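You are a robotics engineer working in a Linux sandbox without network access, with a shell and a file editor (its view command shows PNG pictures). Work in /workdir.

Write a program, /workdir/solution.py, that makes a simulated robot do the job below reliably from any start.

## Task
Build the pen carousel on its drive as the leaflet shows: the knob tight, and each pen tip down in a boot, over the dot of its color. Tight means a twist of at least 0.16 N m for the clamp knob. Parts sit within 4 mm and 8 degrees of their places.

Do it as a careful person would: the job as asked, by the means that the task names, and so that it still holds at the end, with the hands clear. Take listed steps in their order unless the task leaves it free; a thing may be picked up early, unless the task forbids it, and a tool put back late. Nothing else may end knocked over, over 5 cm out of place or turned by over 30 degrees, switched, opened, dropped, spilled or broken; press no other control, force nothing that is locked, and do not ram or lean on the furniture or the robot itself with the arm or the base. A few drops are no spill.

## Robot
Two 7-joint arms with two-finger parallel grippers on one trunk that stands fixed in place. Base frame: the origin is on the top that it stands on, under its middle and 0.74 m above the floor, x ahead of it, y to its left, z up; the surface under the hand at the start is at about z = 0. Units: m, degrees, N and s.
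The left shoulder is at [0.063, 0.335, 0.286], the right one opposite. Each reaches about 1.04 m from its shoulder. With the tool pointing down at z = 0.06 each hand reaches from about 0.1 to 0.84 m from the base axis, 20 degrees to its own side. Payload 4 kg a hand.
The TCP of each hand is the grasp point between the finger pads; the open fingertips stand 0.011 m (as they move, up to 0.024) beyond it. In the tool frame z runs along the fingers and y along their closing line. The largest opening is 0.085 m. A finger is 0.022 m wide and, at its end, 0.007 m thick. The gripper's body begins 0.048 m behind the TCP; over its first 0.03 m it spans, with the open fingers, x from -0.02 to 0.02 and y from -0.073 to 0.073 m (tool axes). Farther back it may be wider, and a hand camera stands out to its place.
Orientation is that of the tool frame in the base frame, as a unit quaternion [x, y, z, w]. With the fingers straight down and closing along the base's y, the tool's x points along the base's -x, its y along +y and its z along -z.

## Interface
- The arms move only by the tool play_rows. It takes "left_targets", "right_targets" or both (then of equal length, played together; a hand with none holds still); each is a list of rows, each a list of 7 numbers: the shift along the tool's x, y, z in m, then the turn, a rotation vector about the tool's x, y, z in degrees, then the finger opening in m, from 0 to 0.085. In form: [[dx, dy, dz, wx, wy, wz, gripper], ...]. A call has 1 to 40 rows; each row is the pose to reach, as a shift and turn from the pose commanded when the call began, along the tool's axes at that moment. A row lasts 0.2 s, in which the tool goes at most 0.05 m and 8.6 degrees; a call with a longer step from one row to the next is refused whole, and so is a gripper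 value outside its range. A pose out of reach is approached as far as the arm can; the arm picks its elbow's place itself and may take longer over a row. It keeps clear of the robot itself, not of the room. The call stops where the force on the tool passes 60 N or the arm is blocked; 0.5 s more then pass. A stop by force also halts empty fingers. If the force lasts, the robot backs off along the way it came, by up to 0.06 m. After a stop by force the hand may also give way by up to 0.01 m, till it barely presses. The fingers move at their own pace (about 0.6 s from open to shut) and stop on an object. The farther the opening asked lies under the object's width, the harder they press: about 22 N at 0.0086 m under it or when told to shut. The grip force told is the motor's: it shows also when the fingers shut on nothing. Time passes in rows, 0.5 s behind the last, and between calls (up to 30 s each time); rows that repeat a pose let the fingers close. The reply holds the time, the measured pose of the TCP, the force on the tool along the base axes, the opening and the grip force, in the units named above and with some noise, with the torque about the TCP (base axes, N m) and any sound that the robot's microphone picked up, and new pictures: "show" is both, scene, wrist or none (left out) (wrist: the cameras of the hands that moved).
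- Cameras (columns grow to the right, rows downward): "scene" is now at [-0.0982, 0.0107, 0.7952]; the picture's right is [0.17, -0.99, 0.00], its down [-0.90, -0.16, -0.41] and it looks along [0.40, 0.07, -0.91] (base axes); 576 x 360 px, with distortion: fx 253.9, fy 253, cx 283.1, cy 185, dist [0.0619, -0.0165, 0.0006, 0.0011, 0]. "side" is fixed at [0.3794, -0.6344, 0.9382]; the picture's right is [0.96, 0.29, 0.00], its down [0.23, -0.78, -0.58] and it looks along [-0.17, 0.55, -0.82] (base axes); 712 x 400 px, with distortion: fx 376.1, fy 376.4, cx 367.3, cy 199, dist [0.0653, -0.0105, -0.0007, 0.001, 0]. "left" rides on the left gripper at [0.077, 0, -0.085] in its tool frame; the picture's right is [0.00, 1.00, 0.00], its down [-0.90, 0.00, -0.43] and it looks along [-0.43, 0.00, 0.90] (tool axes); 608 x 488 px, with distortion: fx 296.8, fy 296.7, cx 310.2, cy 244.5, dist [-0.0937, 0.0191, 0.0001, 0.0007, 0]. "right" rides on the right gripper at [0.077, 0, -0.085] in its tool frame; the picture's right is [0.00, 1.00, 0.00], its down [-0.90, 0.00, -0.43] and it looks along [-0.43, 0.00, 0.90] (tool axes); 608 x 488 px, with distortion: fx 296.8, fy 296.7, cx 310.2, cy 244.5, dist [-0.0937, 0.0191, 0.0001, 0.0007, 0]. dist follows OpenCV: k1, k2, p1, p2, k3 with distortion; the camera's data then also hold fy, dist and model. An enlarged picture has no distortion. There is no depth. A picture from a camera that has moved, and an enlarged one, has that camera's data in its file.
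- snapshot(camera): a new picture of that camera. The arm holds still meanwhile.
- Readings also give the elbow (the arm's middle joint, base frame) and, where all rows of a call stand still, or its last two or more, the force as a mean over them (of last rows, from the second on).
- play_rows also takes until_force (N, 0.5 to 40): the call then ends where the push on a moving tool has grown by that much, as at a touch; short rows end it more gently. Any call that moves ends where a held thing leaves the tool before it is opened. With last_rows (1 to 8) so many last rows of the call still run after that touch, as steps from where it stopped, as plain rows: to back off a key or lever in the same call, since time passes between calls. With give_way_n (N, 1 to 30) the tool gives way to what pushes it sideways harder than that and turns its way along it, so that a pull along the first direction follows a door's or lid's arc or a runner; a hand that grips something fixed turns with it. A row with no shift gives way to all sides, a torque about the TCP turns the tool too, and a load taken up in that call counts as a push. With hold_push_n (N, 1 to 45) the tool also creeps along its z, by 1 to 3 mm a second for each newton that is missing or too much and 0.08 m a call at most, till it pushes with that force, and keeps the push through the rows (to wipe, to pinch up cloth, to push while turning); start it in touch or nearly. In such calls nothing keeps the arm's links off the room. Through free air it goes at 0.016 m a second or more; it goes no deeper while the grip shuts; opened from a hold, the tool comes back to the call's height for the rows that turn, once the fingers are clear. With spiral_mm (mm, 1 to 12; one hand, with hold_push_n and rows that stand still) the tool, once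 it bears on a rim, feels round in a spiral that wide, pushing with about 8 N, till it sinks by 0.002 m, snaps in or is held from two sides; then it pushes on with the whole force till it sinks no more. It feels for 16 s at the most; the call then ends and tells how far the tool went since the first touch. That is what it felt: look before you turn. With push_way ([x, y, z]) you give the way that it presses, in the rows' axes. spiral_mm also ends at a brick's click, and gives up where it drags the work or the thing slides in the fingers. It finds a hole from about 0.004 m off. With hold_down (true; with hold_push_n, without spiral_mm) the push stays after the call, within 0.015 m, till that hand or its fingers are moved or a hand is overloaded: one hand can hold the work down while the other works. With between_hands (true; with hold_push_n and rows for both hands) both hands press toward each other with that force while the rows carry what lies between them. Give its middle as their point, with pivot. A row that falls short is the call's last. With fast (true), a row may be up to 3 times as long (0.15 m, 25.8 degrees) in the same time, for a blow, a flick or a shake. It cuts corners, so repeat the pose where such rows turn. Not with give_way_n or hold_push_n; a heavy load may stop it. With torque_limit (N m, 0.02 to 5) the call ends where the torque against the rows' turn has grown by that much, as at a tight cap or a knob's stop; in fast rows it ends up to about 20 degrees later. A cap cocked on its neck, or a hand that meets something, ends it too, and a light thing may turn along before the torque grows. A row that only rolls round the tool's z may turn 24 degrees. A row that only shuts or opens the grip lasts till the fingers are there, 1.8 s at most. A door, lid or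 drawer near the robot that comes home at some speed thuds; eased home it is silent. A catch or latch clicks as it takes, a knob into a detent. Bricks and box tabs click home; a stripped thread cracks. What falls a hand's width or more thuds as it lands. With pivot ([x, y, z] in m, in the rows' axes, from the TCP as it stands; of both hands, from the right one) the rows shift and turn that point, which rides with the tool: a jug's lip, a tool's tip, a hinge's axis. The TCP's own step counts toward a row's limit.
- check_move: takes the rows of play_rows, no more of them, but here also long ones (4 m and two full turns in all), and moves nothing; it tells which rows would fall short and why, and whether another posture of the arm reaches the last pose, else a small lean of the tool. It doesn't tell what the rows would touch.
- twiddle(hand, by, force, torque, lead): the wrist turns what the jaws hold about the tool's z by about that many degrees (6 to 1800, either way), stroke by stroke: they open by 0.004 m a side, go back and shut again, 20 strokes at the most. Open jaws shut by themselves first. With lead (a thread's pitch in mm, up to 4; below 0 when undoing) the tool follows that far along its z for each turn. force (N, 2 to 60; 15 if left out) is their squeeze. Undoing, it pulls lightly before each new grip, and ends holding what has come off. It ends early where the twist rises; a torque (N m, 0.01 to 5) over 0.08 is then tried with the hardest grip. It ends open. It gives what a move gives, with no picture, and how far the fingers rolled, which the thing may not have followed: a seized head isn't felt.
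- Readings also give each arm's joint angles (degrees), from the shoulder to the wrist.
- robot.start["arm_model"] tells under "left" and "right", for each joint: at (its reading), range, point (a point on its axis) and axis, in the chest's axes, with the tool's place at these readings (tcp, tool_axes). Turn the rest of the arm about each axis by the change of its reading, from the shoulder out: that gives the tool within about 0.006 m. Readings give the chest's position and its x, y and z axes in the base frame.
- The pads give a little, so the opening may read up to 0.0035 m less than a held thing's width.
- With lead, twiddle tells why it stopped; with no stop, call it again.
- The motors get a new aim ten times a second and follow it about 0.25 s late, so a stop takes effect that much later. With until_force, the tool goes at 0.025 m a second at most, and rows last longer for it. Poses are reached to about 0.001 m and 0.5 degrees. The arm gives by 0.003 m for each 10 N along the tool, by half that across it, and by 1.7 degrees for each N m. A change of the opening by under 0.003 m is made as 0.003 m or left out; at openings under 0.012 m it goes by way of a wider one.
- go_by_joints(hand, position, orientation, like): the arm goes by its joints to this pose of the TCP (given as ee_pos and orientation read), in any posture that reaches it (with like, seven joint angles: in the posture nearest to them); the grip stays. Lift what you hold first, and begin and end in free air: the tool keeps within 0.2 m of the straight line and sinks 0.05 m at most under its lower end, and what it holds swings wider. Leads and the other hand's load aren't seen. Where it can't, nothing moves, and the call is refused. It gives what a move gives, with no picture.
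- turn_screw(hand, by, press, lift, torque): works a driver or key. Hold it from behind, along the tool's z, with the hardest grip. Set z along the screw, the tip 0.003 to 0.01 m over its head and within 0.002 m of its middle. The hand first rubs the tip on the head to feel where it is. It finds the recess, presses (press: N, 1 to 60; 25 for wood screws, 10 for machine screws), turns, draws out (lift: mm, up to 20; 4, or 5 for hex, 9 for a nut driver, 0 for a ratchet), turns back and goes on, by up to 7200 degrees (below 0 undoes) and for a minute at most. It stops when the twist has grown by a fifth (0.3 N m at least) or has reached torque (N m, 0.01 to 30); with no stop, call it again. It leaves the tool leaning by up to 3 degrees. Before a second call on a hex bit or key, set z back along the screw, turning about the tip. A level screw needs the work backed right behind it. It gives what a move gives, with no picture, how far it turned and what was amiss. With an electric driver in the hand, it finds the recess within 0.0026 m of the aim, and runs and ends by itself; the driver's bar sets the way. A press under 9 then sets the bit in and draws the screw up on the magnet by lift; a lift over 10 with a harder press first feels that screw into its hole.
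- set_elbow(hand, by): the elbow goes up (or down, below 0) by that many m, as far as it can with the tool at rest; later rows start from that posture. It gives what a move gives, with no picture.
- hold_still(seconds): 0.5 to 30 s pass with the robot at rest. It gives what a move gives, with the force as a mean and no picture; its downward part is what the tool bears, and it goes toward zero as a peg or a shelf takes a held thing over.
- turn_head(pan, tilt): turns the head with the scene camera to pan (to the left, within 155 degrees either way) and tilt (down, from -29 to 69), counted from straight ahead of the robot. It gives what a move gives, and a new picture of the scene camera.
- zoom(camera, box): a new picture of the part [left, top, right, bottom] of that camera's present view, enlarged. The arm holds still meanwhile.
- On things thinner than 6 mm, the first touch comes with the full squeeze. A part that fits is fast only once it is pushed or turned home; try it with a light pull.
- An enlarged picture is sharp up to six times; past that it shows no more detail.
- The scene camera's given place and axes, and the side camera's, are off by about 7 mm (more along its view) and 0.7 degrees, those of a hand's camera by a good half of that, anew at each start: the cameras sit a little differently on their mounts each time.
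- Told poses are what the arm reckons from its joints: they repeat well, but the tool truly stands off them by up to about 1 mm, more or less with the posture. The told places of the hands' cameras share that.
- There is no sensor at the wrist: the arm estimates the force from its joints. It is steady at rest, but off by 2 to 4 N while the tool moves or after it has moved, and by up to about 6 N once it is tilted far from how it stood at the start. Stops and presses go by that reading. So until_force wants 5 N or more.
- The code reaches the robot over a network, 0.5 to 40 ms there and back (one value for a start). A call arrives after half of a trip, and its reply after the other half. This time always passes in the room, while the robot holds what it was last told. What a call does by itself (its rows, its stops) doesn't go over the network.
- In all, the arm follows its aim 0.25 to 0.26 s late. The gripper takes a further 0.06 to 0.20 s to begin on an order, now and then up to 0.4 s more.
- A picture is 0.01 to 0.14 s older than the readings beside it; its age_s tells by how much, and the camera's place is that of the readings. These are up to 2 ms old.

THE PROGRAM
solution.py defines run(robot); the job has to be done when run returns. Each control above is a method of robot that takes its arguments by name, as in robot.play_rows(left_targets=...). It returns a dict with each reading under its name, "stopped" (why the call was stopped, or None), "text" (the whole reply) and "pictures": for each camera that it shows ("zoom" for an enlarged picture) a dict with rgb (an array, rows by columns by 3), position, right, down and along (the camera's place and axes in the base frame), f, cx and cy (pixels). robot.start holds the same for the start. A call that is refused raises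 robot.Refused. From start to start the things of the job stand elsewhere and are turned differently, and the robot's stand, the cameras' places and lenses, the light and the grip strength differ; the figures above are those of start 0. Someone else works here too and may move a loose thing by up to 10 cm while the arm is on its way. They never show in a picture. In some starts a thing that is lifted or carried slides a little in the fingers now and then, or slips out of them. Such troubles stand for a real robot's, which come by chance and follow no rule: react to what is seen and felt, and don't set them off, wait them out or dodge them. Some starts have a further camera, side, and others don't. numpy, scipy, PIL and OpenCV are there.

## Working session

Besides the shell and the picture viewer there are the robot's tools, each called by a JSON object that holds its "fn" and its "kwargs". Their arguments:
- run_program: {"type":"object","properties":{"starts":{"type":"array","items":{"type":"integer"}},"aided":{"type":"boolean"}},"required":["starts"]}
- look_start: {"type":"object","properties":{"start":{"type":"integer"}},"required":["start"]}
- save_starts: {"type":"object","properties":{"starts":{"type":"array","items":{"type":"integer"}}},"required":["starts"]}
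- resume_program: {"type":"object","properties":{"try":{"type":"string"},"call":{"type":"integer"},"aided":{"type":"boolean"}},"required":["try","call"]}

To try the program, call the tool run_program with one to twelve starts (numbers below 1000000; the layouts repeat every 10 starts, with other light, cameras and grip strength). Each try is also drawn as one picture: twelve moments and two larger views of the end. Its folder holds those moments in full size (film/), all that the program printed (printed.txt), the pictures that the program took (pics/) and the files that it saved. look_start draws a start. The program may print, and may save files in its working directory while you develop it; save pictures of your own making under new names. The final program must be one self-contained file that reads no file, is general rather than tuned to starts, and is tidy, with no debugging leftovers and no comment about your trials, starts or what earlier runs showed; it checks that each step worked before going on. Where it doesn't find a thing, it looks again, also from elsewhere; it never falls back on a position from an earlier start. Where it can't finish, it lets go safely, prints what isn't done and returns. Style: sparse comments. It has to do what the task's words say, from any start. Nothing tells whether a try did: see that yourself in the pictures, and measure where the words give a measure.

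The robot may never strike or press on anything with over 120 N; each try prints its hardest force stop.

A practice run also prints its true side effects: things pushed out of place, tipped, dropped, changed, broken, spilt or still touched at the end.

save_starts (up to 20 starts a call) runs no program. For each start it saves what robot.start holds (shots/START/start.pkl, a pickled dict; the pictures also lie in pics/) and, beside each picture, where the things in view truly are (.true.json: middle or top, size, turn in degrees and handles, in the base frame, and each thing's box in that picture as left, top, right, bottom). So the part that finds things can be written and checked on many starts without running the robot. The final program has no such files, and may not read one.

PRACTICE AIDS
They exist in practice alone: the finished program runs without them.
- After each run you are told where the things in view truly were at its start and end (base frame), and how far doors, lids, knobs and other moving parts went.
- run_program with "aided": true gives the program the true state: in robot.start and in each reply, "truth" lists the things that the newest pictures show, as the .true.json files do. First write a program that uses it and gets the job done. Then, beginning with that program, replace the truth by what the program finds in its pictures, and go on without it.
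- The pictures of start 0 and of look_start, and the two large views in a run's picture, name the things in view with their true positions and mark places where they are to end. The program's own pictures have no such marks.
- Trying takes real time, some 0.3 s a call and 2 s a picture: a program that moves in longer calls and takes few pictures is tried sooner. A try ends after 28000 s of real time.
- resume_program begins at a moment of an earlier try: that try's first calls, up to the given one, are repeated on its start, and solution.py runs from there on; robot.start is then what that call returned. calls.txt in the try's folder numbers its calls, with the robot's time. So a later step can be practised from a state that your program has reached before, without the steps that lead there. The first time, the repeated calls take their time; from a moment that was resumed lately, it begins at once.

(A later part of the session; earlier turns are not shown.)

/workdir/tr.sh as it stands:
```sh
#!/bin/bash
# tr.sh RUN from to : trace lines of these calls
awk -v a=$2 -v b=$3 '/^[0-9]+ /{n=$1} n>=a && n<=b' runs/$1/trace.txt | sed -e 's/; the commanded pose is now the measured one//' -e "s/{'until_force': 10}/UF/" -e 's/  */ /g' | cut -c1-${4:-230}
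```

{"fn": "run_program", "kwargs": {"starts": [20,21,22,24,25,27,39,36], "aided": true}}

```text
start 20: the program ran to its end; ended at 2027 s after 727 calls; force stops 0; side effects: none; picture: runs/030_start20/film.png
truly, at the start (base frame, m): carousel wheel middle [0.402, 0.28, 0.012], turned -96.0 degrees; rubber boot middle [0.392, -0.106, 0.01], turned -179.0 degrees; rubber boot middle [0.278, 0.223, 0.01], turned 129.0 degrees; rubber boot middle [0.204, 0.172, 0.01], turned 59.0 degrees; rubber boot middle [0.088, 0.145, 0.01], turned 167.0 degrees; rubber boot middle [0.504, -0.044, 0.01], turned -12.0 degrees; rubber boot middle [0.363, 0.143, 0.01], turned -75.0 degrees; rubber boot middle [0.26, 0.283, 0.01], turned -19.0 degrees; rubber boot middle [0.205, 0.334, 0.01], turned 7.0 degrees; spacer sleeve middle [0.408, -0.165, 0.009], turned -179.0 degrees; pen guide middle [0.502, -0.292, 0.01], turned 74.0 degrees; black plotter pen middle [0.303, -0.112, 0.007], turned -82.0 degrees; red plotter pen middle [0.095, -0.148, 0.008], turned 164.0 degrees; green plotter pen middle [0.293, -0.089, 0.007], turned -123.0 degrees; blue plotter pen middle [0.215, 0.068, 0.008], turned 151.0 degrees; purple plotter pen middle [0.141, 0.033, 0.008], turned 95.0 degrees
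truly, at the end (base frame, m): carousel wheel middle [0.316, 0.025, 0.041], turned -180.0 degrees; rubber boot middle [0.286, -0.005, 0.043], turned -95.0 degrees; rubber boot middle [0.346, 0.055, 0.043], turned 144.0 degrees; rubber boot middle [0.316, 0.067, 0.043], turned 43.0 degrees; rubber boot middle [0.316, -0.017, 0.043], turned 139.0 degrees; rubber boot middle [0.273, 0.025, 0.043], turned 40.0 degrees; rubber boot middle [0.358, 0.025, 0.043], turned 11.0 degrees; rubber boot middle [0.286, 0.055, 0.043], turned -7.0 degrees; rubber boot middle [0.346, -0.004, 0.043], turned -51.0 degrees; spacer sleeve middle [0.316, 0.025, 0.062], turned -133.0 degrees; pen guide middle [0.316, 0.025, 0.08], turned 89.0 degrees; black plotter pen middle [0.274, 0.026, 0.07], turned 86.0 degrees; red plotter pen middle [0.285, -0.004, 0.07], turned 34.0 degrees; green plotter pen middle [0.315, -0.017, 0.07], turned 26.0 degrees; blue plotter pen middle [0.346, -0.006, 0.07], turned 122.0 degrees; purple plotter pen middle [0.358, 0.024, 0.07], turned 155.0 degrees
191 END scramble 33
664 the fingers didn't get down to the yellow pen
724 Done: the carousel is built and the knob is tight.

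start 21: the program ran to its end; ended at 2446 s after 945 calls; force stops 0; side effects: none; picture: runs/030_start21/film.png
truly, at the start (base frame, m): carousel wheel middle [0.416, 0.243, 0.012], turned -17.0 degrees; rubber boot middle [0.169, 0.156, 0.01], turned -105.0 degrees; rubber boot middle [0.112, 0.211, 0.01], turned -127.0 degrees; rubber boot middle [0.383, 0.049, 0.01], turned 162.0 degrees; rubber boot middle [0.209, 0.309, 0.01], turned 144.0 degrees; rubber boot middle [0.281, -0.126, 0.01], turned 162.0 degrees; rubber boot middle [0.358, 0.393, 0.01], turned 50.0 degrees; rubber boot middle [0.244, 0.217, 0.01], turned 157.0 degrees; rubber boot middle [0.111, 0.066, 0.01], turned -14.0 degrees; spacer sleeve middle [0.411, 0.005, 0.009], turned -43.0 degrees; pen guide middle [0.238, -0.403, 0.01], turned 131.0 degrees; black plotter pen middle [0.155, -0.094, 0.008], turned 88.0 degrees; red plotter pen middle [0.319, -0.243, 0.008], turned -88.0 degrees; green plotter pen middle [0.012, -0.219, 0.008], turned 154.0 degrees; blue plotter pen middle [0.401, -0.041, 0.008], turned -98.0 degrees; purple plotter pen middle [0.289, -0.188, 0.008], turned -59.0 degrees
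truly, at the end (base frame, m): carousel wheel middle [0.266, 0.025, 0.041], turned 180.0 degrees; rubber boot middle [0.266, 0.067, 0.043], turned -112.0 degrees; rubber boot middle [0.236, -0.005, 0.043], turned -157.0 degrees; rubber boot middle [0.296, -0.005, 0.043], turned 21.0 degrees; rubber boot middle [0.266, -0.017, 0.043], turned -6.0 degrees; rubber boot middle [0.237, 0.054, 0.043], turned 1.0 degrees; rubber boot middle [0.308, 0.025, 0.043], turned -40.0 degrees; rubber boot middle [0.296, 0.054, 0.043], turned -142.0 degrees; rubber boot middle [0.224, 0.025, 0.043], turned -44.0 degrees; spacer sleeve middle [0.266, 0.025, 0.062], turned -100.0 degrees; pen guide middle [0.266, 0.025, 0.08], turned -1.0 degrees; black plotter pen middle [0.224, 0.026, 0.07], turned 94.0 degrees; red plotter pen middle [0.236, -0.004, 0.07], turned 155.0 degrees; green plotter pen middle [0.266, -0.017, 0.07], turned -95.0 degrees; blue plotter pen middle [0.296, -0.005, 0.07], turned -66.0 degrees; purple plotter pen middle [0.308, 0.025, 0.07], turned -30.0 degrees
339 END scramble 56
383 stopped (left hand): slip
523 the boot slipped out
641 the knob isn't down and tight
903 stopped (left hand): slip
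940 Done: the carousel is built and the knob is tight.

start 22: the program ran to its end; ended at 2761 s after 1087 calls; force stops 0; side effects: none; picture: runs/030_start22/film.png
truly, at the start (base frame, m): carousel wheel middle [0.418, 0.095, 0.012], turned 53.0 degrees; rubber boot middle [0.321, 0.219, 0.01], turned -48.0 degrees; rubber boot middle [0.466, -0.138, 0.01], turned -119.0 degrees; rubber boot middle [0.12, 0.231, 0.01], turned 18.0 degrees; rubber boot middle [0.131, 0.032, 0.01], turned -72.0 degrees; rubber boot middle [0.362, 0.27, 0.01], turned -86.0 degrees; rubber boot middle [0.185, -0.185, 0.01], turned 38.0 degrees; rubber boot middle [0.216, 0.107, 0.01], turned -110.0 degrees; rubber boot middle [0.21, 0.048, 0.01], turned -127.0 degrees; spacer sleeve middle [0.018, -0.201, 0.009], turned 18.0 degrees; pen guide middle [0.321, -0.263, 0.01], turned -179.0 degrees; black plotter pen middle [0.37, -0.159, 0.008], turned -32.0 degrees; red plotter pen middle [0.405, -0.083, 0.008], turned -122.0 degrees; green plotter pen middle [0.176, -0.099, 0.008], turned -15.0 degrees; blue plotter pen middle [0.387, -0.358, 0.008], turned -118.0 degrees; purple plotter pen middle [0.342, -0.447, 0.008], turned 165.0 degrees
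truly, at the end (base frame, m): carousel wheel middle [0.266, -0.075, 0.041], turned 89.0 degrees; rubber boot middle [0.308, -0.076, 0.043], turned 82.0 degrees; rubber boot middle [0.297, -0.046, 0.043], turned -20.0 degrees; rubber boot middle [0.266, -0.117, 0.043], turned -41.0 degrees; rubber boot middle [0.224, -0.074, 0.043], turned -41.0 degrees; rubber boot middle [0.267, -0.033, 0.043], turned -159.0 degrees; rubber boot middle [0.236, -0.104, 0.043], turned 83.0 degrees; rubber boot middle [0.295, -0.106, 0.043], turned -125.0 degrees; rubber boot middle [0.237, -0.045, 0.043], turned -112.0 degrees; spacer sleeve middle [0.266, -0.076, 0.062], turned 79.0 degrees; pen guide middle [0.266, -0.075, 0.08], turned -90.0 degrees; black plotter pen middle [0.224, -0.075, 0.07], turned -48.0 degrees; red plotter pen middle [0.236, -0.105, 0.07], turned -167.0 degrees; green plotter pen middle [0.266, -0.117, 0.07], turned -130.0 degrees; blue plotter pen middle [0.296, -0.105, 0.07], turned -20.0 degrees; purple plotter pen middle [0.308, -0.075, 0.07], turned -28.0 degrees
289 END scramble 48
504 the wheel isn't where it was
667 the sleeve isn't in sight
1077 Done: the carousel is built and the knob is tight.

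start 24: the program ran to its end; ended at 2436 s after 962 calls; force stops 0; side effects: none; picture: runs/030_start24/film.png
truly, at the start (base frame, m): carousel wheel middle [0.352, 0.257, 0.012], turned 7.0 degrees; rubber boot middle [0.402, 0.028, 0.01], turned -6.0 degrees; rubber boot middle [0.142, 0.118, 0.01], turned -35.0 degrees; rubber boot middle [0.408, 0.118, 0.01], turned 2.0 degrees; rubber boot middle [0.183, -0.086, 0.01], turned -161.0 degrees; rubber boot middle [0.374, -0.215, 0.01], turned -140.0 degrees; rubber boot middle [0.338, 0.091, 0.01], turned 144.0 degrees; rubber boot middle [0.265, 0.092, 0.01], turned -130.0 degrees; rubber boot middle [0.339, 0.139, 0.01], turned 11.0 degrees; spacer sleeve middle [0.496, -0.04, 0.009], turned 176.0 degrees; pen guide middle [0.374, -0.329, 0.01], turned 172.0 degrees; black plotter pen middle [0.487, -0.227, 0.008], turned -127.0 degrees; red plotter pen middle [0.209, -0.213, 0.008], turned 120.0 degrees; green plotter pen middle [0.154, -0.302, 0.008], turned 94.0 degrees; blue plotter pen middle [0.133, -0.015, 0.008], turned 148.0 degrees; purple plotter pen middle [0.33, -0.42, 0.008], turned 87.0 degrees
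truly, at the end (base frame, m): carousel wheel middle [0.316, -0.075, 0.041], turned 0.0 degrees; rubber boot middle [0.287, -0.046, 0.043], turned 56.0 degrees; rubber boot middle [0.317, -0.033, 0.043], turned -66.0 degrees; rubber boot middle [0.346, -0.046, 0.043], turned -43.0 degrees; rubber boot middle [0.286, -0.105, 0.043], turned -174.0 degrees; rubber boot middle [0.274, -0.075, 0.043], turned -50.0 degrees; rubber boot middle [0.316, -0.117, 0.043], turned 166.0 degrees; rubber boot middle [0.346, -0.105, 0.043], turned 112.0 degrees; rubber boot middle [0.358, -0.076, 0.043], turned -35.0 degrees; spacer sleeve middle [0.316, -0.076, 0.062], turned 111.0 degrees; pen guide middle [0.316, -0.075, 0.08], turned 0.0 degrees; black plotter pen middle [0.274, -0.075, 0.07], turned -108.0 degrees; red plotter pen middle [0.286, -0.105, 0.07], turned 93.0 degrees; green plotter pen middle [0.316, -0.117, 0.07], turned -133.0 degrees; blue plotter pen middle [0.346, -0.105, 0.07], turned -43.0 degrees; purple plotter pen middle [0.358, -0.075, 0.07], turned -123.0 degrees
316 END scramble 48
585 the purple pen isn't where it was
650 stopped (left hand): slip
784 the fingers have no room at the yellow pen
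807 the fingers have no room at the yellow pen
840 the fingers have no room at the yellow pen
863 the fingers have no room at the yellow pen
885 the fingers have no room at the yellow pen
907 the fingers have no room at the yellow pen
930 the fingers have no room at the yellow pen
952 the fingers have no room at the yellow pen
952 Not done (the fingers have no room at the yellow pen). Left to do: fit the yellow pen.

start 25: the program ran to its end; ended at 2086 s after 823 calls; force stops 0; side effects: none; picture: runs/030_start25/film.png
truly, at the start (base frame, m): carousel wheel middle [0.341, 0.339, 0.012], turned -149.0 degrees; rubber boot middle [0.452, 0.002, 0.01], turned 173.0 degrees; rubber boot middle [0.459, 0.09, 0.01], turned 163.0 degrees; rubber boot middle [0.168, 0.005, 0.01], turned -9.0 degrees; rubber boot middle [0.386, 0.098, 0.01], turned 28.0 degrees; rubber boot middle [0.292, 0.111, 0.01], turned 165.0 degrees; rubber boot middle [0.522, -0.039, 0.01], turned 159.0 degrees; rubber boot middle [0.435, -0.039, 0.01], turned 3.0 degrees; rubber boot middle [0.149, 0.223, 0.01], turned 70.0 degrees; spacer sleeve middle [0.199, -0.166, 0.009], turned 119.0 degrees; pen guide middle [0.403, -0.289, 0.01], turned -28.0 degrees; black plotter pen middle [0.391, -0.174, 0.008], turned 132.0 degrees; red plotter pen middle [0.209, -0.317, 0.008], turned 8.0 degrees; green plotter pen middle [0.122, -0.02, 0.008], turned -15.0 degrees; blue plotter pen middle [0.134, -0.231, 0.008], turned -35.0 degrees; purple plotter pen middle [0.43, -0.43, 0.008], turned -147.0 degrees
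truly, at the end (base frame, m): carousel wheel middle [0.316, -0.025, 0.041], turned 90.0 degrees; rubber boot middle [0.274, -0.025, 0.043], turned 157.0 degrees; rubber boot middle [0.316, 0.017, 0.043], turned 54.0 degrees; rubber boot middle [0.286, 0.005, 0.043], turned 34.0 degrees; rubber boot middle [0.345, -0.054, 0.043], turned 78.0 degrees; rubber boot middle [0.346, 0.005, 0.043], turned 180.0 degrees; rubber boot middle [0.358, -0.025, 0.043], turned -84.0 degrees; rubber boot middle [0.286, -0.054, 0.043], turned 136.0 degrees; rubber boot middle [0.316, -0.067, 0.043], turned 24.0 degrees; spacer sleeve middle [0.316, -0.025, 0.062], turned 163.0 degrees; pen guide middle [0.316, -0.025, 0.08], turned 0.0 degrees; black plotter pen middle [0.274, -0.025, 0.07], turned 9.0 degrees; red plotter pen middle [0.287, -0.055, 0.07], turned 26.0 degrees; green plotter pen middle [0.316, -0.067, 0.07], turned 176.0 degrees; blue plotter pen middle [0.346, -0.055, 0.07], turned -128.0 degrees; purple plotter pen middle [0.359, -0.026, 0.07], turned -132.0 degrees
256 END scramble 44
728 stopped (left hand): slip
818 Done: the carousel is built and the knob is tight.

start 27: the program ran to its end; ended at 2135 s after 783 calls; force stops 0; side effects: none; picture: runs/030_start27/film.png
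truly, at the start (base frame, m): carousel wheel middle [0.399, 0.086, 0.012], turned -165.0 degrees; rubber boot middle [0.253, 0.246, 0.01], turned 8.0 degrees; rubber boot middle [0.475, -0.06, 0.01], turned -89.0 degrees; rubber boot middle [0.235, 0.048, 0.01], turned 130.0 degrees; rubber boot middle [0.127, 0.039, 0.01], turned -14.0 degrees; rubber boot middle [0.415, -0.202, 0.01], turned 59.0 degrees; rubber boot middle [0.446, -0.022, 0.01], turned 20.0 degrees; rubber boot middle [0.305, 0.194, 0.01], turned -176.0 degrees; rubber boot middle [0.439, 0.222, 0.01], turned 179.0 degrees; spacer sleeve middle [0.345, -0.203, 0.009], turned 18.0 degrees; pen guide middle [0.348, -0.295, 0.01], turned 179.0 degrees; black plotter pen middle [0.379, -0.068, 0.008], turned 50.0 degrees; red plotter pen middle [0.135, -0.159, 0.008], turned 90.0 degrees; green plotter pen middle [0.124, -0.046, 0.008], turned 124.0 degrees; blue plotter pen middle [0.018, -0.103, 0.008], turned -58.0 degrees; purple plotter pen middle [0.184, -0.422, 0.007], turned 90.0 degrees
truly, at the end (base frame, m): carousel wheel middle [0.266, -0.075, 0.041], turned 0.0 degrees; rubber boot middle [0.266, -0.117, 0.043], turned 8.0 degrees; rubber boot middle [0.224, -0.075, 0.043], turned 84.0 degrees; rubber boot middle [0.236, -0.045, 0.043], turned 159.0 degrees; rubber boot middle [0.266, -0.033, 0.043], turned -74.0 degrees; rubber boot middle [0.296, -0.045, 0.043], turned -171.0 degrees; rubber boot middle [0.308, -0.075, 0.043], turned 128.0 degrees; rubber boot middle [0.237, -0.105, 0.043], turned 34.0 degrees; rubber boot middle [0.296, -0.104, 0.043], turned 147.0 degrees; spacer sleeve middle [0.266, -0.075, 0.062], turned 65.0 degrees; pen guide middle [0.266, -0.075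, 0.08], turned -92.0 degrees; black plotter pen middle [0.224, -0.073, 0.07], turned 63.0 degrees; red plotter pen middle [0.235, -0.104, 0.07], turned 93.0 degrees; green plotter pen middle [0.264, -0.117, 0.07], turned -1.0 degrees; blue plotter pen middle [0.294, -0.106, 0.07], turned -176.0 degrees; purple plotter pen middle [0.308, -0.077, 0.07], turned -152.0 degrees
226 END scramble 38
782 Done: the carousel is built and the knob is tight.

start 39: the program ran to its end; ended at 1864 s after 845 calls; force stops 0; side effects: none; picture: runs/030_start39/film.png
truly, at the start (base frame, m): carousel wheel middle [0.466, 0.274, 0.012], turned -86.0 degrees; rubber boot middle [0.253, 0.186, 0.01], turned -47.0 degrees; rubber boot middle [0.433, 0.078, 0.01], turned -55.0 degrees; rubber boot middle [0.353, 0.104, 0.01], turned 38.0 degrees; rubber boot middle [0.295, 0.3, 0.01], turned 9.0 degrees; rubber boot middle [0.287, -0.126, 0.01], turned 14.0 degrees; rubber boot middle [0.358, -0.177, 0.01], turned -98.0 degrees; rubber boot middle [0.213, 0.114, 0.01], turned -35.0 degrees; rubber boot middle [0.201, 0.016, 0.01], turned 41.0 degrees; spacer sleeve middle [0.42, 0.157, 0.009], turned -129.0 degrees; pen guide middle [0.452, -0.418, 0.01], turned -63.0 degrees; black plotter pen middle [0.212, -0.374, 0.008], turned -74.0 degrees; red plotter pen middle [0.374, -0.124, 0.008], turned 52.0 degrees; green plotter pen middle [0.409, -0.073, 0.008], turned 154.0 degrees; blue plotter pen middle [0.481, -0.131, 0.008], turned -21.0 degrees; purple plotter pen middle [0.136, -0.219, 0.008], turned -90.0 degrees
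truly, at the end (base frame, m): carousel wheel middle [0.316, -0.025, 0.041], turned 180.0 degrees; rubber boot middle [0.345, 0.005, 0.043], turned -48.0 degrees; rubber boot middle [0.274, -0.024, 0.043], turned -40.0 degrees; rubber boot middle [0.316, 0.017, 0.043], turned -38.0 degrees; rubber boot middle [0.358, -0.025, 0.043], turned 9.0 degrees; rubber boot middle [0.286, -0.054, 0.043], turned -40.0 degrees; rubber boot middle [0.286, 0.005, 0.043], turned 104.0 degrees; rubber boot middle [0.316, -0.067, 0.043], turned -51.0 degrees; rubber boot middle [0.345, -0.055, 0.043], turned -51.0 degrees; spacer sleeve middle [0.316, -0.025, 0.062], turned -158.0 degrees; pen guide middle [0.316, -0.025, 0.08], turned 0.0 degrees; black plotter pen middle [0.274, -0.025, 0.07], turned 139.0 degrees; red plotter pen middle [0.286, -0.055, 0.07], turned -34.0 degrees; green plotter pen middle [0.316, -0.067, 0.07], turned -142.0 degrees; blue plotter pen middle [0.346, -0.055, 0.07], turned -114.0 degrees; purple plotter pen middle [0.358, -0.025, 0.07], turned -130.0 degrees
297 END scramble 49
652 the pen has another colour than it seemed
657 the pen has another colour than it seemed
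843 Done: the carousel is built and the knob is tight.

start 36: the program ran to its end; ended at 1845 s after 801 calls; force stops 0; side effects: none; picture: runs/030_start36/film.png
truly, at the start (base frame, m): carousel wheel middle [0.072, 0.164, 0.012], turned -149.0 degrees; rubber boot middle [0.477, -0.162, 0.01], turned 3.0 degrees; rubber boot middle [0.336, 0.13, 0.01], turned 59.0 degrees; rubber boot middle [0.455, 0.221, 0.01], turned 32.0 degrees; rubber boot middle [0.415, 0.115, 0.01], turned 111.0 degrees; rubber boot middle [0.339, -0.295, 0.01], turned -8.0 degrees; rubber boot middle [0.252, 0.111, 0.01], turned -81.0 degrees; rubber boot middle [0.238, 0.172, 0.01], turned -88.0 degrees; rubber boot middle [0.198, -0.013, 0.01], turned -164.0 degrees; spacer sleeve middle [0.382, 0.011, 0.009], turned -56.0 degrees; pen guide middle [0.407, -0.461, 0.01], turned 65.0 degrees; black plotter pen middle [0.336, -0.248, 0.008], turned -73.0 degrees; red plotter pen middle [0.462, -0.091, 0.008], turned 71.0 degrees; green plotter pen middle [0.223, -0.488, 0.007], turned -92.0 degrees; blue plotter pen middle [0.203, 0.039, 0.008], turned 44.0 degrees; purple plotter pen middle [0.479, -0.275, 0.008], turned -28.0 degrees
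truly, at the end (base frame, m): carousel wheel middle [0.316, -0.125, 0.041], turned -89.0 degrees; rubber boot middle [0.286, -0.096, 0.043], turned 47.0 degrees; rubber boot middle [0.347, -0.154, 0.043], turned 42.0 degrees; rubber boot middle [0.345, -0.095, 0.043], turned -43.0 degrees; rubber boot middle [0.358, -0.124, 0.043], turned 79.0 degrees; rubber boot middle [0.287, -0.155, 0.043], turned -177.0 degrees; rubber boot middle [0.317, -0.167, 0.043], turned 74.0 degrees; rubber boot middle [0.315, -0.083, 0.043], turned -88.0 degrees; rubber boot middle [0.274, -0.126, 0.043], turned -149.0 degrees; spacer sleeve middle [0.316, -0.125, 0.062], turned -70.0 degrees; pen guide middle [0.316, -0.125, 0.08], turned -2.0 degrees; black plotter pen middle [0.274, -0.124, 0.07], turned -89.0 degrees; red plotter pen middle [0.285, -0.154, 0.07], turned -92.0 degrees; green plotter pen middle [0.315, -0.167, 0.07], turned -112.0 degrees; blue plotter pen middle [0.345, -0.156, 0.07], turned -93.0 degrees; purple plotter pen middle [0.358, -0.126, 0.07], turned -23.0 degrees
311 END scramble 47
694 the yellow pen isn't where it was
794 Done: the carousel is built and the knob is tight.
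```

```bash
cd /workdir; ./tr.sh 030_start24 640 810 170 | grep "##" | grep -v "load\|carrier\|## pen\|confirm\|seat\|colour [0-9] \[" | head -50; grep -n "zoom" runs/030_start24/trace.txt | awk -F'[: ]' '$2>784 && $2<808' | cut -c1-70
```

```text
## track pen [-1.1911 0.8796 0. ] 0.94 0.94 
## track pen [-0.0003 -0.1844 0. ] 0.93 0.93 
## track pen [-0.0245 0.0324 -0. ] 0.97 0.97 
## take pen 0 left cost 1.3 [ 0.1488 -0.0593 0.0082] 0.012 0.024 20
## TROUBLE stopped (left hand): the held thing left the tool
## hunt pen 0 [ 0.2027 -0.0463 0.01 ] 3
## locate pen [ 0.2026 -0.0471 0.009 ] [-0.78 0.61 0.16] support 0.80 colour 0.88 open -0.03
## track pen [-0.3283 0.4584 -0. ] 0.88 0.88 
## take pen 0 right cost 4.9 [ 0.2023 -0.0466 0.009 ] 0.012 0.024 -43
## track pen [-0.4633 -0.4802 -0. ] 0.89 0.89 
## take pen 1 right cost 5.9 [ 0.4117 -0.1221 0.0082] 0.012 0.019 20
## lay [ 0.45 -0.27 0.0089] cost 2.1
## track pen [-0.8737 1.7127 0. ] 0.91 0.91 
## take pen 1 right cost 1.2 [ 0.4491 -0.2683 0.0082] 0.012 0.024 -45
## review pen 6 [ 0.4775 -0.1352 -0.7301] 0.76
## review pen 7 [ 0.4856 0.0032 -0.8 ] 0.81
## review pen 0 [ 0.6959 -0.1387 -0.9504] 0.77
## review pen 1 [ 0.6094 0.1858 -0.7314] 0.82
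## track pen [ 1.0038 0.3162 -0. ] 0.72 0.73 
## take pen 2 right cost 2.7 [ 0.3399 -0.3092 0.0082] 0.012 0.024 -35
## track pen [1.0033 0.2036 0. ] 0.87 0.87 
## take pen 4 right cost 3.1 [ 0.3403 -0.4181 0.0082] 0.012 0.019 -35
## track pen [ 0.221 -0.0526 0. ] 0.99 0.99 
## take pen 5 left cost 4.0 [0.4283 0.0013 0.0082] 0.016399999999999998 0.028399999999999998 0
## lay [0.39 0.12 0.0089] cost 3.0
## track pen [ 0.7334 -1.1743 -0. ] 0.93 0.93 
## take pen 5 left cost 2.3 [0.3907 0.1188 0.0082] 0.012 0.024 45
## TROUBLE the fingers have no room at the yellow pen
## hunt pen 3 [ 0.5481 -0.1805 0.01 ] 3
## locate pen [ 0.5475 -0.1835 0.0084] [-0.33 -0.94 -0.02] support 0.94 colour 0.99 open -0.01
## TROUBLE the fingers have no room at the yellow pen
1058:788 zoom l [124, 0, 484, 290] # 171
1060:790 zoom l [124, 0, 484, 290] # 172
1062:792 zoom l [124, 0, 484, 290] # 173
1064:794 zoom l [124, 0, 484, 290] # 174
1066:796 zoom l [124, 0, 484, 290] # 175
1068:798 zoom l [124, 0, 484, 290] # 176
1071:801 zoom l [202, 115, 421, 291] # 177
1074:804 zoom l [201, 114, 420, 291] # 178
1077:807 zoom l [201, 114, 422, 291] # 179
```

```bash
cd /workdir && ls && wc -l src/*
```

```text
__pycache__
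base.py
cal011.pkl
cal1.py
cal5.npy
dev.py
devlog.py
final.sh
g1.py
g2.py
g3.py
g4.py
k0.py
lg.py
m1.py
meas.py
mk.sh
mont.py
p1.py
p2.py
pics
q1.py
q10.py
q11.py
q12.py
q13.py
q14.py
q15.py
q16.py
q17.py
q18.py
q19.py
q2.py
q3.py
q4.py
q5.py
q6.py
q7.py
q8.py
q9.py
runs
s1.py
shots
sim.py
solution.py
src
src_ctx3
src_ctx5
src_ctx6
src_ctx7
src_ctx8
src_pre_tidy
start0
t1.py
t2.py
t3.py
t4.py
t5.py
t6.py
t7.py
tr.sh
v
x1.py
x10.py
x2.py
x3.py
x4.py
x5.py
x6.py
x7.py
x8.py
x9.py
y1.py
y2.py
y3.py
y4.py
y5.py
z1.py
z10.py
z11.py
z12.py
z2.py
z3.py
z4.py
z5.py
z6.py
z7.py
z8.py
z9.py
  114 src/a_geom.py
   82 src/b_room.py
  204 src/c_view.py
  370 src/d_parts.py
  218 src/e_arm.py
  284 src/f_survey.py
  250 src/g_plan.py
  399 src/h_job.py
 1921 total
```

```bash
cd /workdir && cat src/a_geom.py src/b_room.py
```

```text
import contextlib
import copy
import functools
import itertools
import math
from collections import Counter, deque, namedtuple

import cv2
import numpy as np
from scipy import ndimage
from scipy.optimize import least_squares, linear_sum_assignment
from scipy.sparse.csgraph import dijkstra
from scipy.spatial.transform import Rotation

UP = np.array([0.0, 0.0, 1.0])


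def rot(axis, degrees):
    """Rotation matrices about one axis; degrees may be an array."""
    a = np.radians(np.asarray(degrees, float))
    i = "xyz".index(axis)
    j, k = (i + 1) % 3, (i + 2) % 3
    m = np.zeros(a.shape + (3, 3))
    m[..., i, i] = 1
    m[..., j, j] = m[..., k, k] = np.cos(a)
    m[..., k, j] = np.sin(a)
    m[..., j, k] = -np.sin(a)
    return m


def tool_axes(azimuth, tilt=0.0, roll=0.0):
    """Fingers down, camera side toward azimuth; a tilt below 0 swings the fingertips that way."""
    return rot("z", azimuth) @ rot("x", roll) @ rot("y", tilt) @ np.diag([1.0, -1.0, -1.0])


def heading(degrees):
    a = np.radians(np.asarray(degrees, float))
    return np.stack([np.cos(a), np.sin(a), np.zeros_like(a)], -1)


def bearing(v):
    return np.degrees(np.arctan2(v[..., 1], v[..., 0]))


def wrap(degrees, period=360.0):
    return (degrees + period / 2) % period - period / 2


def unit(v):
    return v / np.maximum(np.linalg.norm(v, axis=-1, keepdims=True), 1e-12)


def at_height(p, z):
    return np.array([p[0], p[1], z], float)


def apart(a, b):
    return float(np.hypot(a[0] - b[0], a[1] - b[1]))


class Kinematics:
    """The arm as a ball joint, an elbow and a ball joint."""

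    def __init__(self, model, chest):
        points, axes = np.array(model["point"]), np.array(model["axis"])
        tcp, frame = np.array(model["tcp"]), np.array(model["tool_axes"]).T
        for j, angle in enumerate(model["at"]):
            back = Rotation.from_rotvec(-axes[j] * angle, degrees=True).as_matrix()
            points[j + 1:] = (points[j + 1:] - points[j]) @ back.T + points[j]
            axes[j + 1:] = axes[j + 1:] @ back.T
            tcp, frame = back @ (tcp - points[j]) + points[j], back @ frame
        self.sign = np.sign(axes.sum(1))
        self.shoulder = np.array([points[0, 0], points[0, 1], points[1, 2]]) + chest
        self.length = np.diff([points[1, 2], points[3, 2], points[5, 2], tcp[2]])
        self.frame = np.round(frame)
        self.range = np.array(model["range"])

    def forward(self, q):
        """Elbow, wrist, TCP and tool axes."""
        a = q * self.sign
        m = rot("z", a[..., 0]) @ rot("y", a[..., 1]) @ rot("z", a[..., 2])
        elbow = self.shoulder + m[..., 2] * self.length[0]
        m = m @ rot("y", a[..., 3])
        wrist = elbow + m[..., 2] * self.length[1]
        m = m @ rot("z", a[..., 4]) @ rot("y", a[..., 5]) @ rot("z", a[..., 6])
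        return elbow, wrist, wrist + m[..., 2] * self.length[2], m @ self.frame

    def inverse(self, p, axes, swivel):
        """Joint angles with the elbow that far from its highest place, and their room to the limits."""
        upper, fore, hand = self.length
        reach = p - hand * axes[..., 2] - self.shoulder
        far = np.linalg.norm(reach, axis=-1, keepdims=True)
        way = reach / far
        along = (upper ** 2 - fore ** 2 + far ** 2) / (2 * far)
        out = np.sqrt(np.maximum(upper ** 2 - along ** 2, 1e-8))
        top = unit(UP - way * way[..., 2:])
        s = np.radians(np.asarray(swivel, float))[..., None]
        elbow = along * way + out * (np.cos(s) * top + np.sin(s) * np.cross(way, top))
        z, lower = unit(elbow), unit(reach - elbow)
        y = unit(np.cross(z, lower))
        m = np.stack([np.cross(y, z), y, z], -1)
        bend = np.degrees(np.arccos(np.clip((z * lower).sum(-1), -1, 1))) * (along < upper)[..., 0]
        rest = np.swapaxes(m @ rot("y", bend), -1, -2) @ axes @ self.frame.T
        a1, a2, a3 = self.ball(m, 2)
        a5, a6, a7 = self.ball(rest, 0)
        q = np.stack([a1, a2, a3, bend, a5, a6, a7], -1) * self.sign
        return q, np.minimum(q - self.range[:, 0], self.range[:, 1] - q)

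    @staticmethod
    def ball(m, least):
        """The z-y-z angles of m, on the branch with the angle of that index within 90 degrees."""
        a = np.degrees([np.arctan2(m[..., 1, 2], m[..., 0, 2]), np.arccos(np.clip(m[..., 2, 2], -1, 1)),
                        np.arctan2(m[..., 2, 1], -m[..., 2, 0])])
        return np.where(np.abs(a[least]) > 90, [wrap(a[0] + 180), -a[1], wrap(a[2] + 180)], a)


LENS = np.array([0.077, 0.0, -0.085])
LENS_AXES = np.array([[0, 1, 0], [-0.903, 0, -0.43], [-0.43, 0, 0.903]])
CELL = 0.004
GRID = np.stack(np.meshgrid(np.arange(-0.2, 0.9, CELL), np.arange(-0.8, 0.8, CELL), [0.0], indexing="ij"), -1)[:, :, 0]


def fingertip(opening):
    """How far the fingertips stand beyond the TCP."""
    return math.sqrt(0.057 ** 2 - (opening / 2 - 0.0055) ** 2) - 0.0323


def hand_balls(opening):
    """Balls (x, y, z, radius) in the tool frame that make up the gripper and its camera."""
    tip, y = fingertip(opening), opening / 2
    side = [(x, y + 0.0035, tip - z, 0.0035) for x in (-0.008, 0, 0.008) for z in (0.003, 0.009, 0.016, 0.024, 0.033)]
    side += [(x, y + 0.0085, tip - z, 0.005) for x in (-0.0065, 0, 0.0065) for z in (0.0115, 0.02, 0.03)]
    side += [(x, y + out, -z, 0.006) for x in (-0.009, 0.009)
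             for out, z in ((0.008, 0.017), (0.019, 0.023), (0.029, 0.024))]
    side += [(0, y + out, -0.034, 0.016) for out in (0.012, 0.022)]
    side += [(0, out, -z, 0.023) for out, z in ((0.018, 0.07), (0.018, 0.085), (0.05, 0.062), (0.05, 0.08))]
    body = [(0, 0, -z, 0.05) for z in (0.125, 0.165, 0.21, 0.26)]
    body += [(-0.036, 0, -0.103, 0.026), (0.055, 0, -0.11, 0.026), (0.083, 0, -0.1, 0.028)]
    return np.vstack([side, np.array(side) * [1, -1, 1, 1], body])


def posed(balls, p, axes):
    centres = p[..., None, :] + balls[:, :3] @ np.swapaxes(axes, -1, -2)
    return np.concatenate([centres, np.broadcast_to(balls[:, 3:], centres.shape[:-1] + (1,))], -1)


def block(centre, top, radius=0.0, half=(0.0, 0.0), yaw=0.0):
    """An upright prism on a rectangle that is grown by radius."""
    return centre[0], centre[1], yaw, half[0], half[1], radius, top


def outside(prism, points):
    """Horizontal distance of points from a block, below 0 within its rounding."""
    x, y, yaw, length, width, radius, _ = prism
    c, s = math.cos(math.radians(yaw)), math.sin(math.radians(yaw))
    dx, dy = points[..., 0] - x, points[..., 1] - y
    return np.hypot(np.maximum(np.abs(c * dx + s * dy) - length, 0),
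                    np.maximum(np.abs(c * dy - s * dx) - width, 0)) - radius


def rim(prism, z):
    x, y, yaw, length, width, radius, _ = prism
    corners = np.array([[i * length, j * width, 0] for i in (-1, 1) for j in (-1, 1)])
    return [x, y, z] + (corners[:, None] + radius * heading(np.arange(0, 360, 30))).reshape(-1, 3) @ rot("z", yaw).T


class Room:
    """What stands where: the robot's own posts, the fixtures, the parts, and all ground not seen to be free."""

    def __init__(self):
        self.posts, self.fixtures, self.parts = [], [], []
        self.rack, self.wall = None, 0.5
        self.to_unknown = np.zeros(GRID.shape[:2])
        self.unknown_top = 0.2

    def blocks(self, skip):
        return self.fixtures + [b for part in self.parts if part not in skip for b in part.blocks()]

    def free_radius(self, points):
        cells = (points[..., :2] - GRID[0, 0, :2]) / CELL
        return ndimage.map_coordinates(self.to_unknown, cells.reshape(-1, 2).T, order=1).reshape(cells.shape[:-1])

    def gaps(self, balls, skip=()):
        """Distance of each ball from the nearest thing but the parts to skip, up to 0.05."""
        flat = balls.reshape(-1, 4)
        z, radius = flat[:, 2], flat[:, 3]
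        gap = np.hypot(self.free_radius(flat), np.maximum(z - self.unknown_top, 0))
        gap = np.minimum(gap, np.minimum(self.wall - flat[:, 1], radius + 0.05))
        for prisms in (self.posts, self.blocks(skip)):
            low = np.flatnonzero(z - radius < max([b[6] for b in prisms], default=0) + 0.05)
            near, least = flat[low], gap[low]
            for prism in prisms:
                across, over = outside(prism, near), near[:, 2] - prism[6]
                least = np.minimum(least, np.hypot(np.maximum(across, 0), np.maximum(over, 0)))
            gap[low] = least
        return (gap - radius).reshape(balls.shape[:-1])
```

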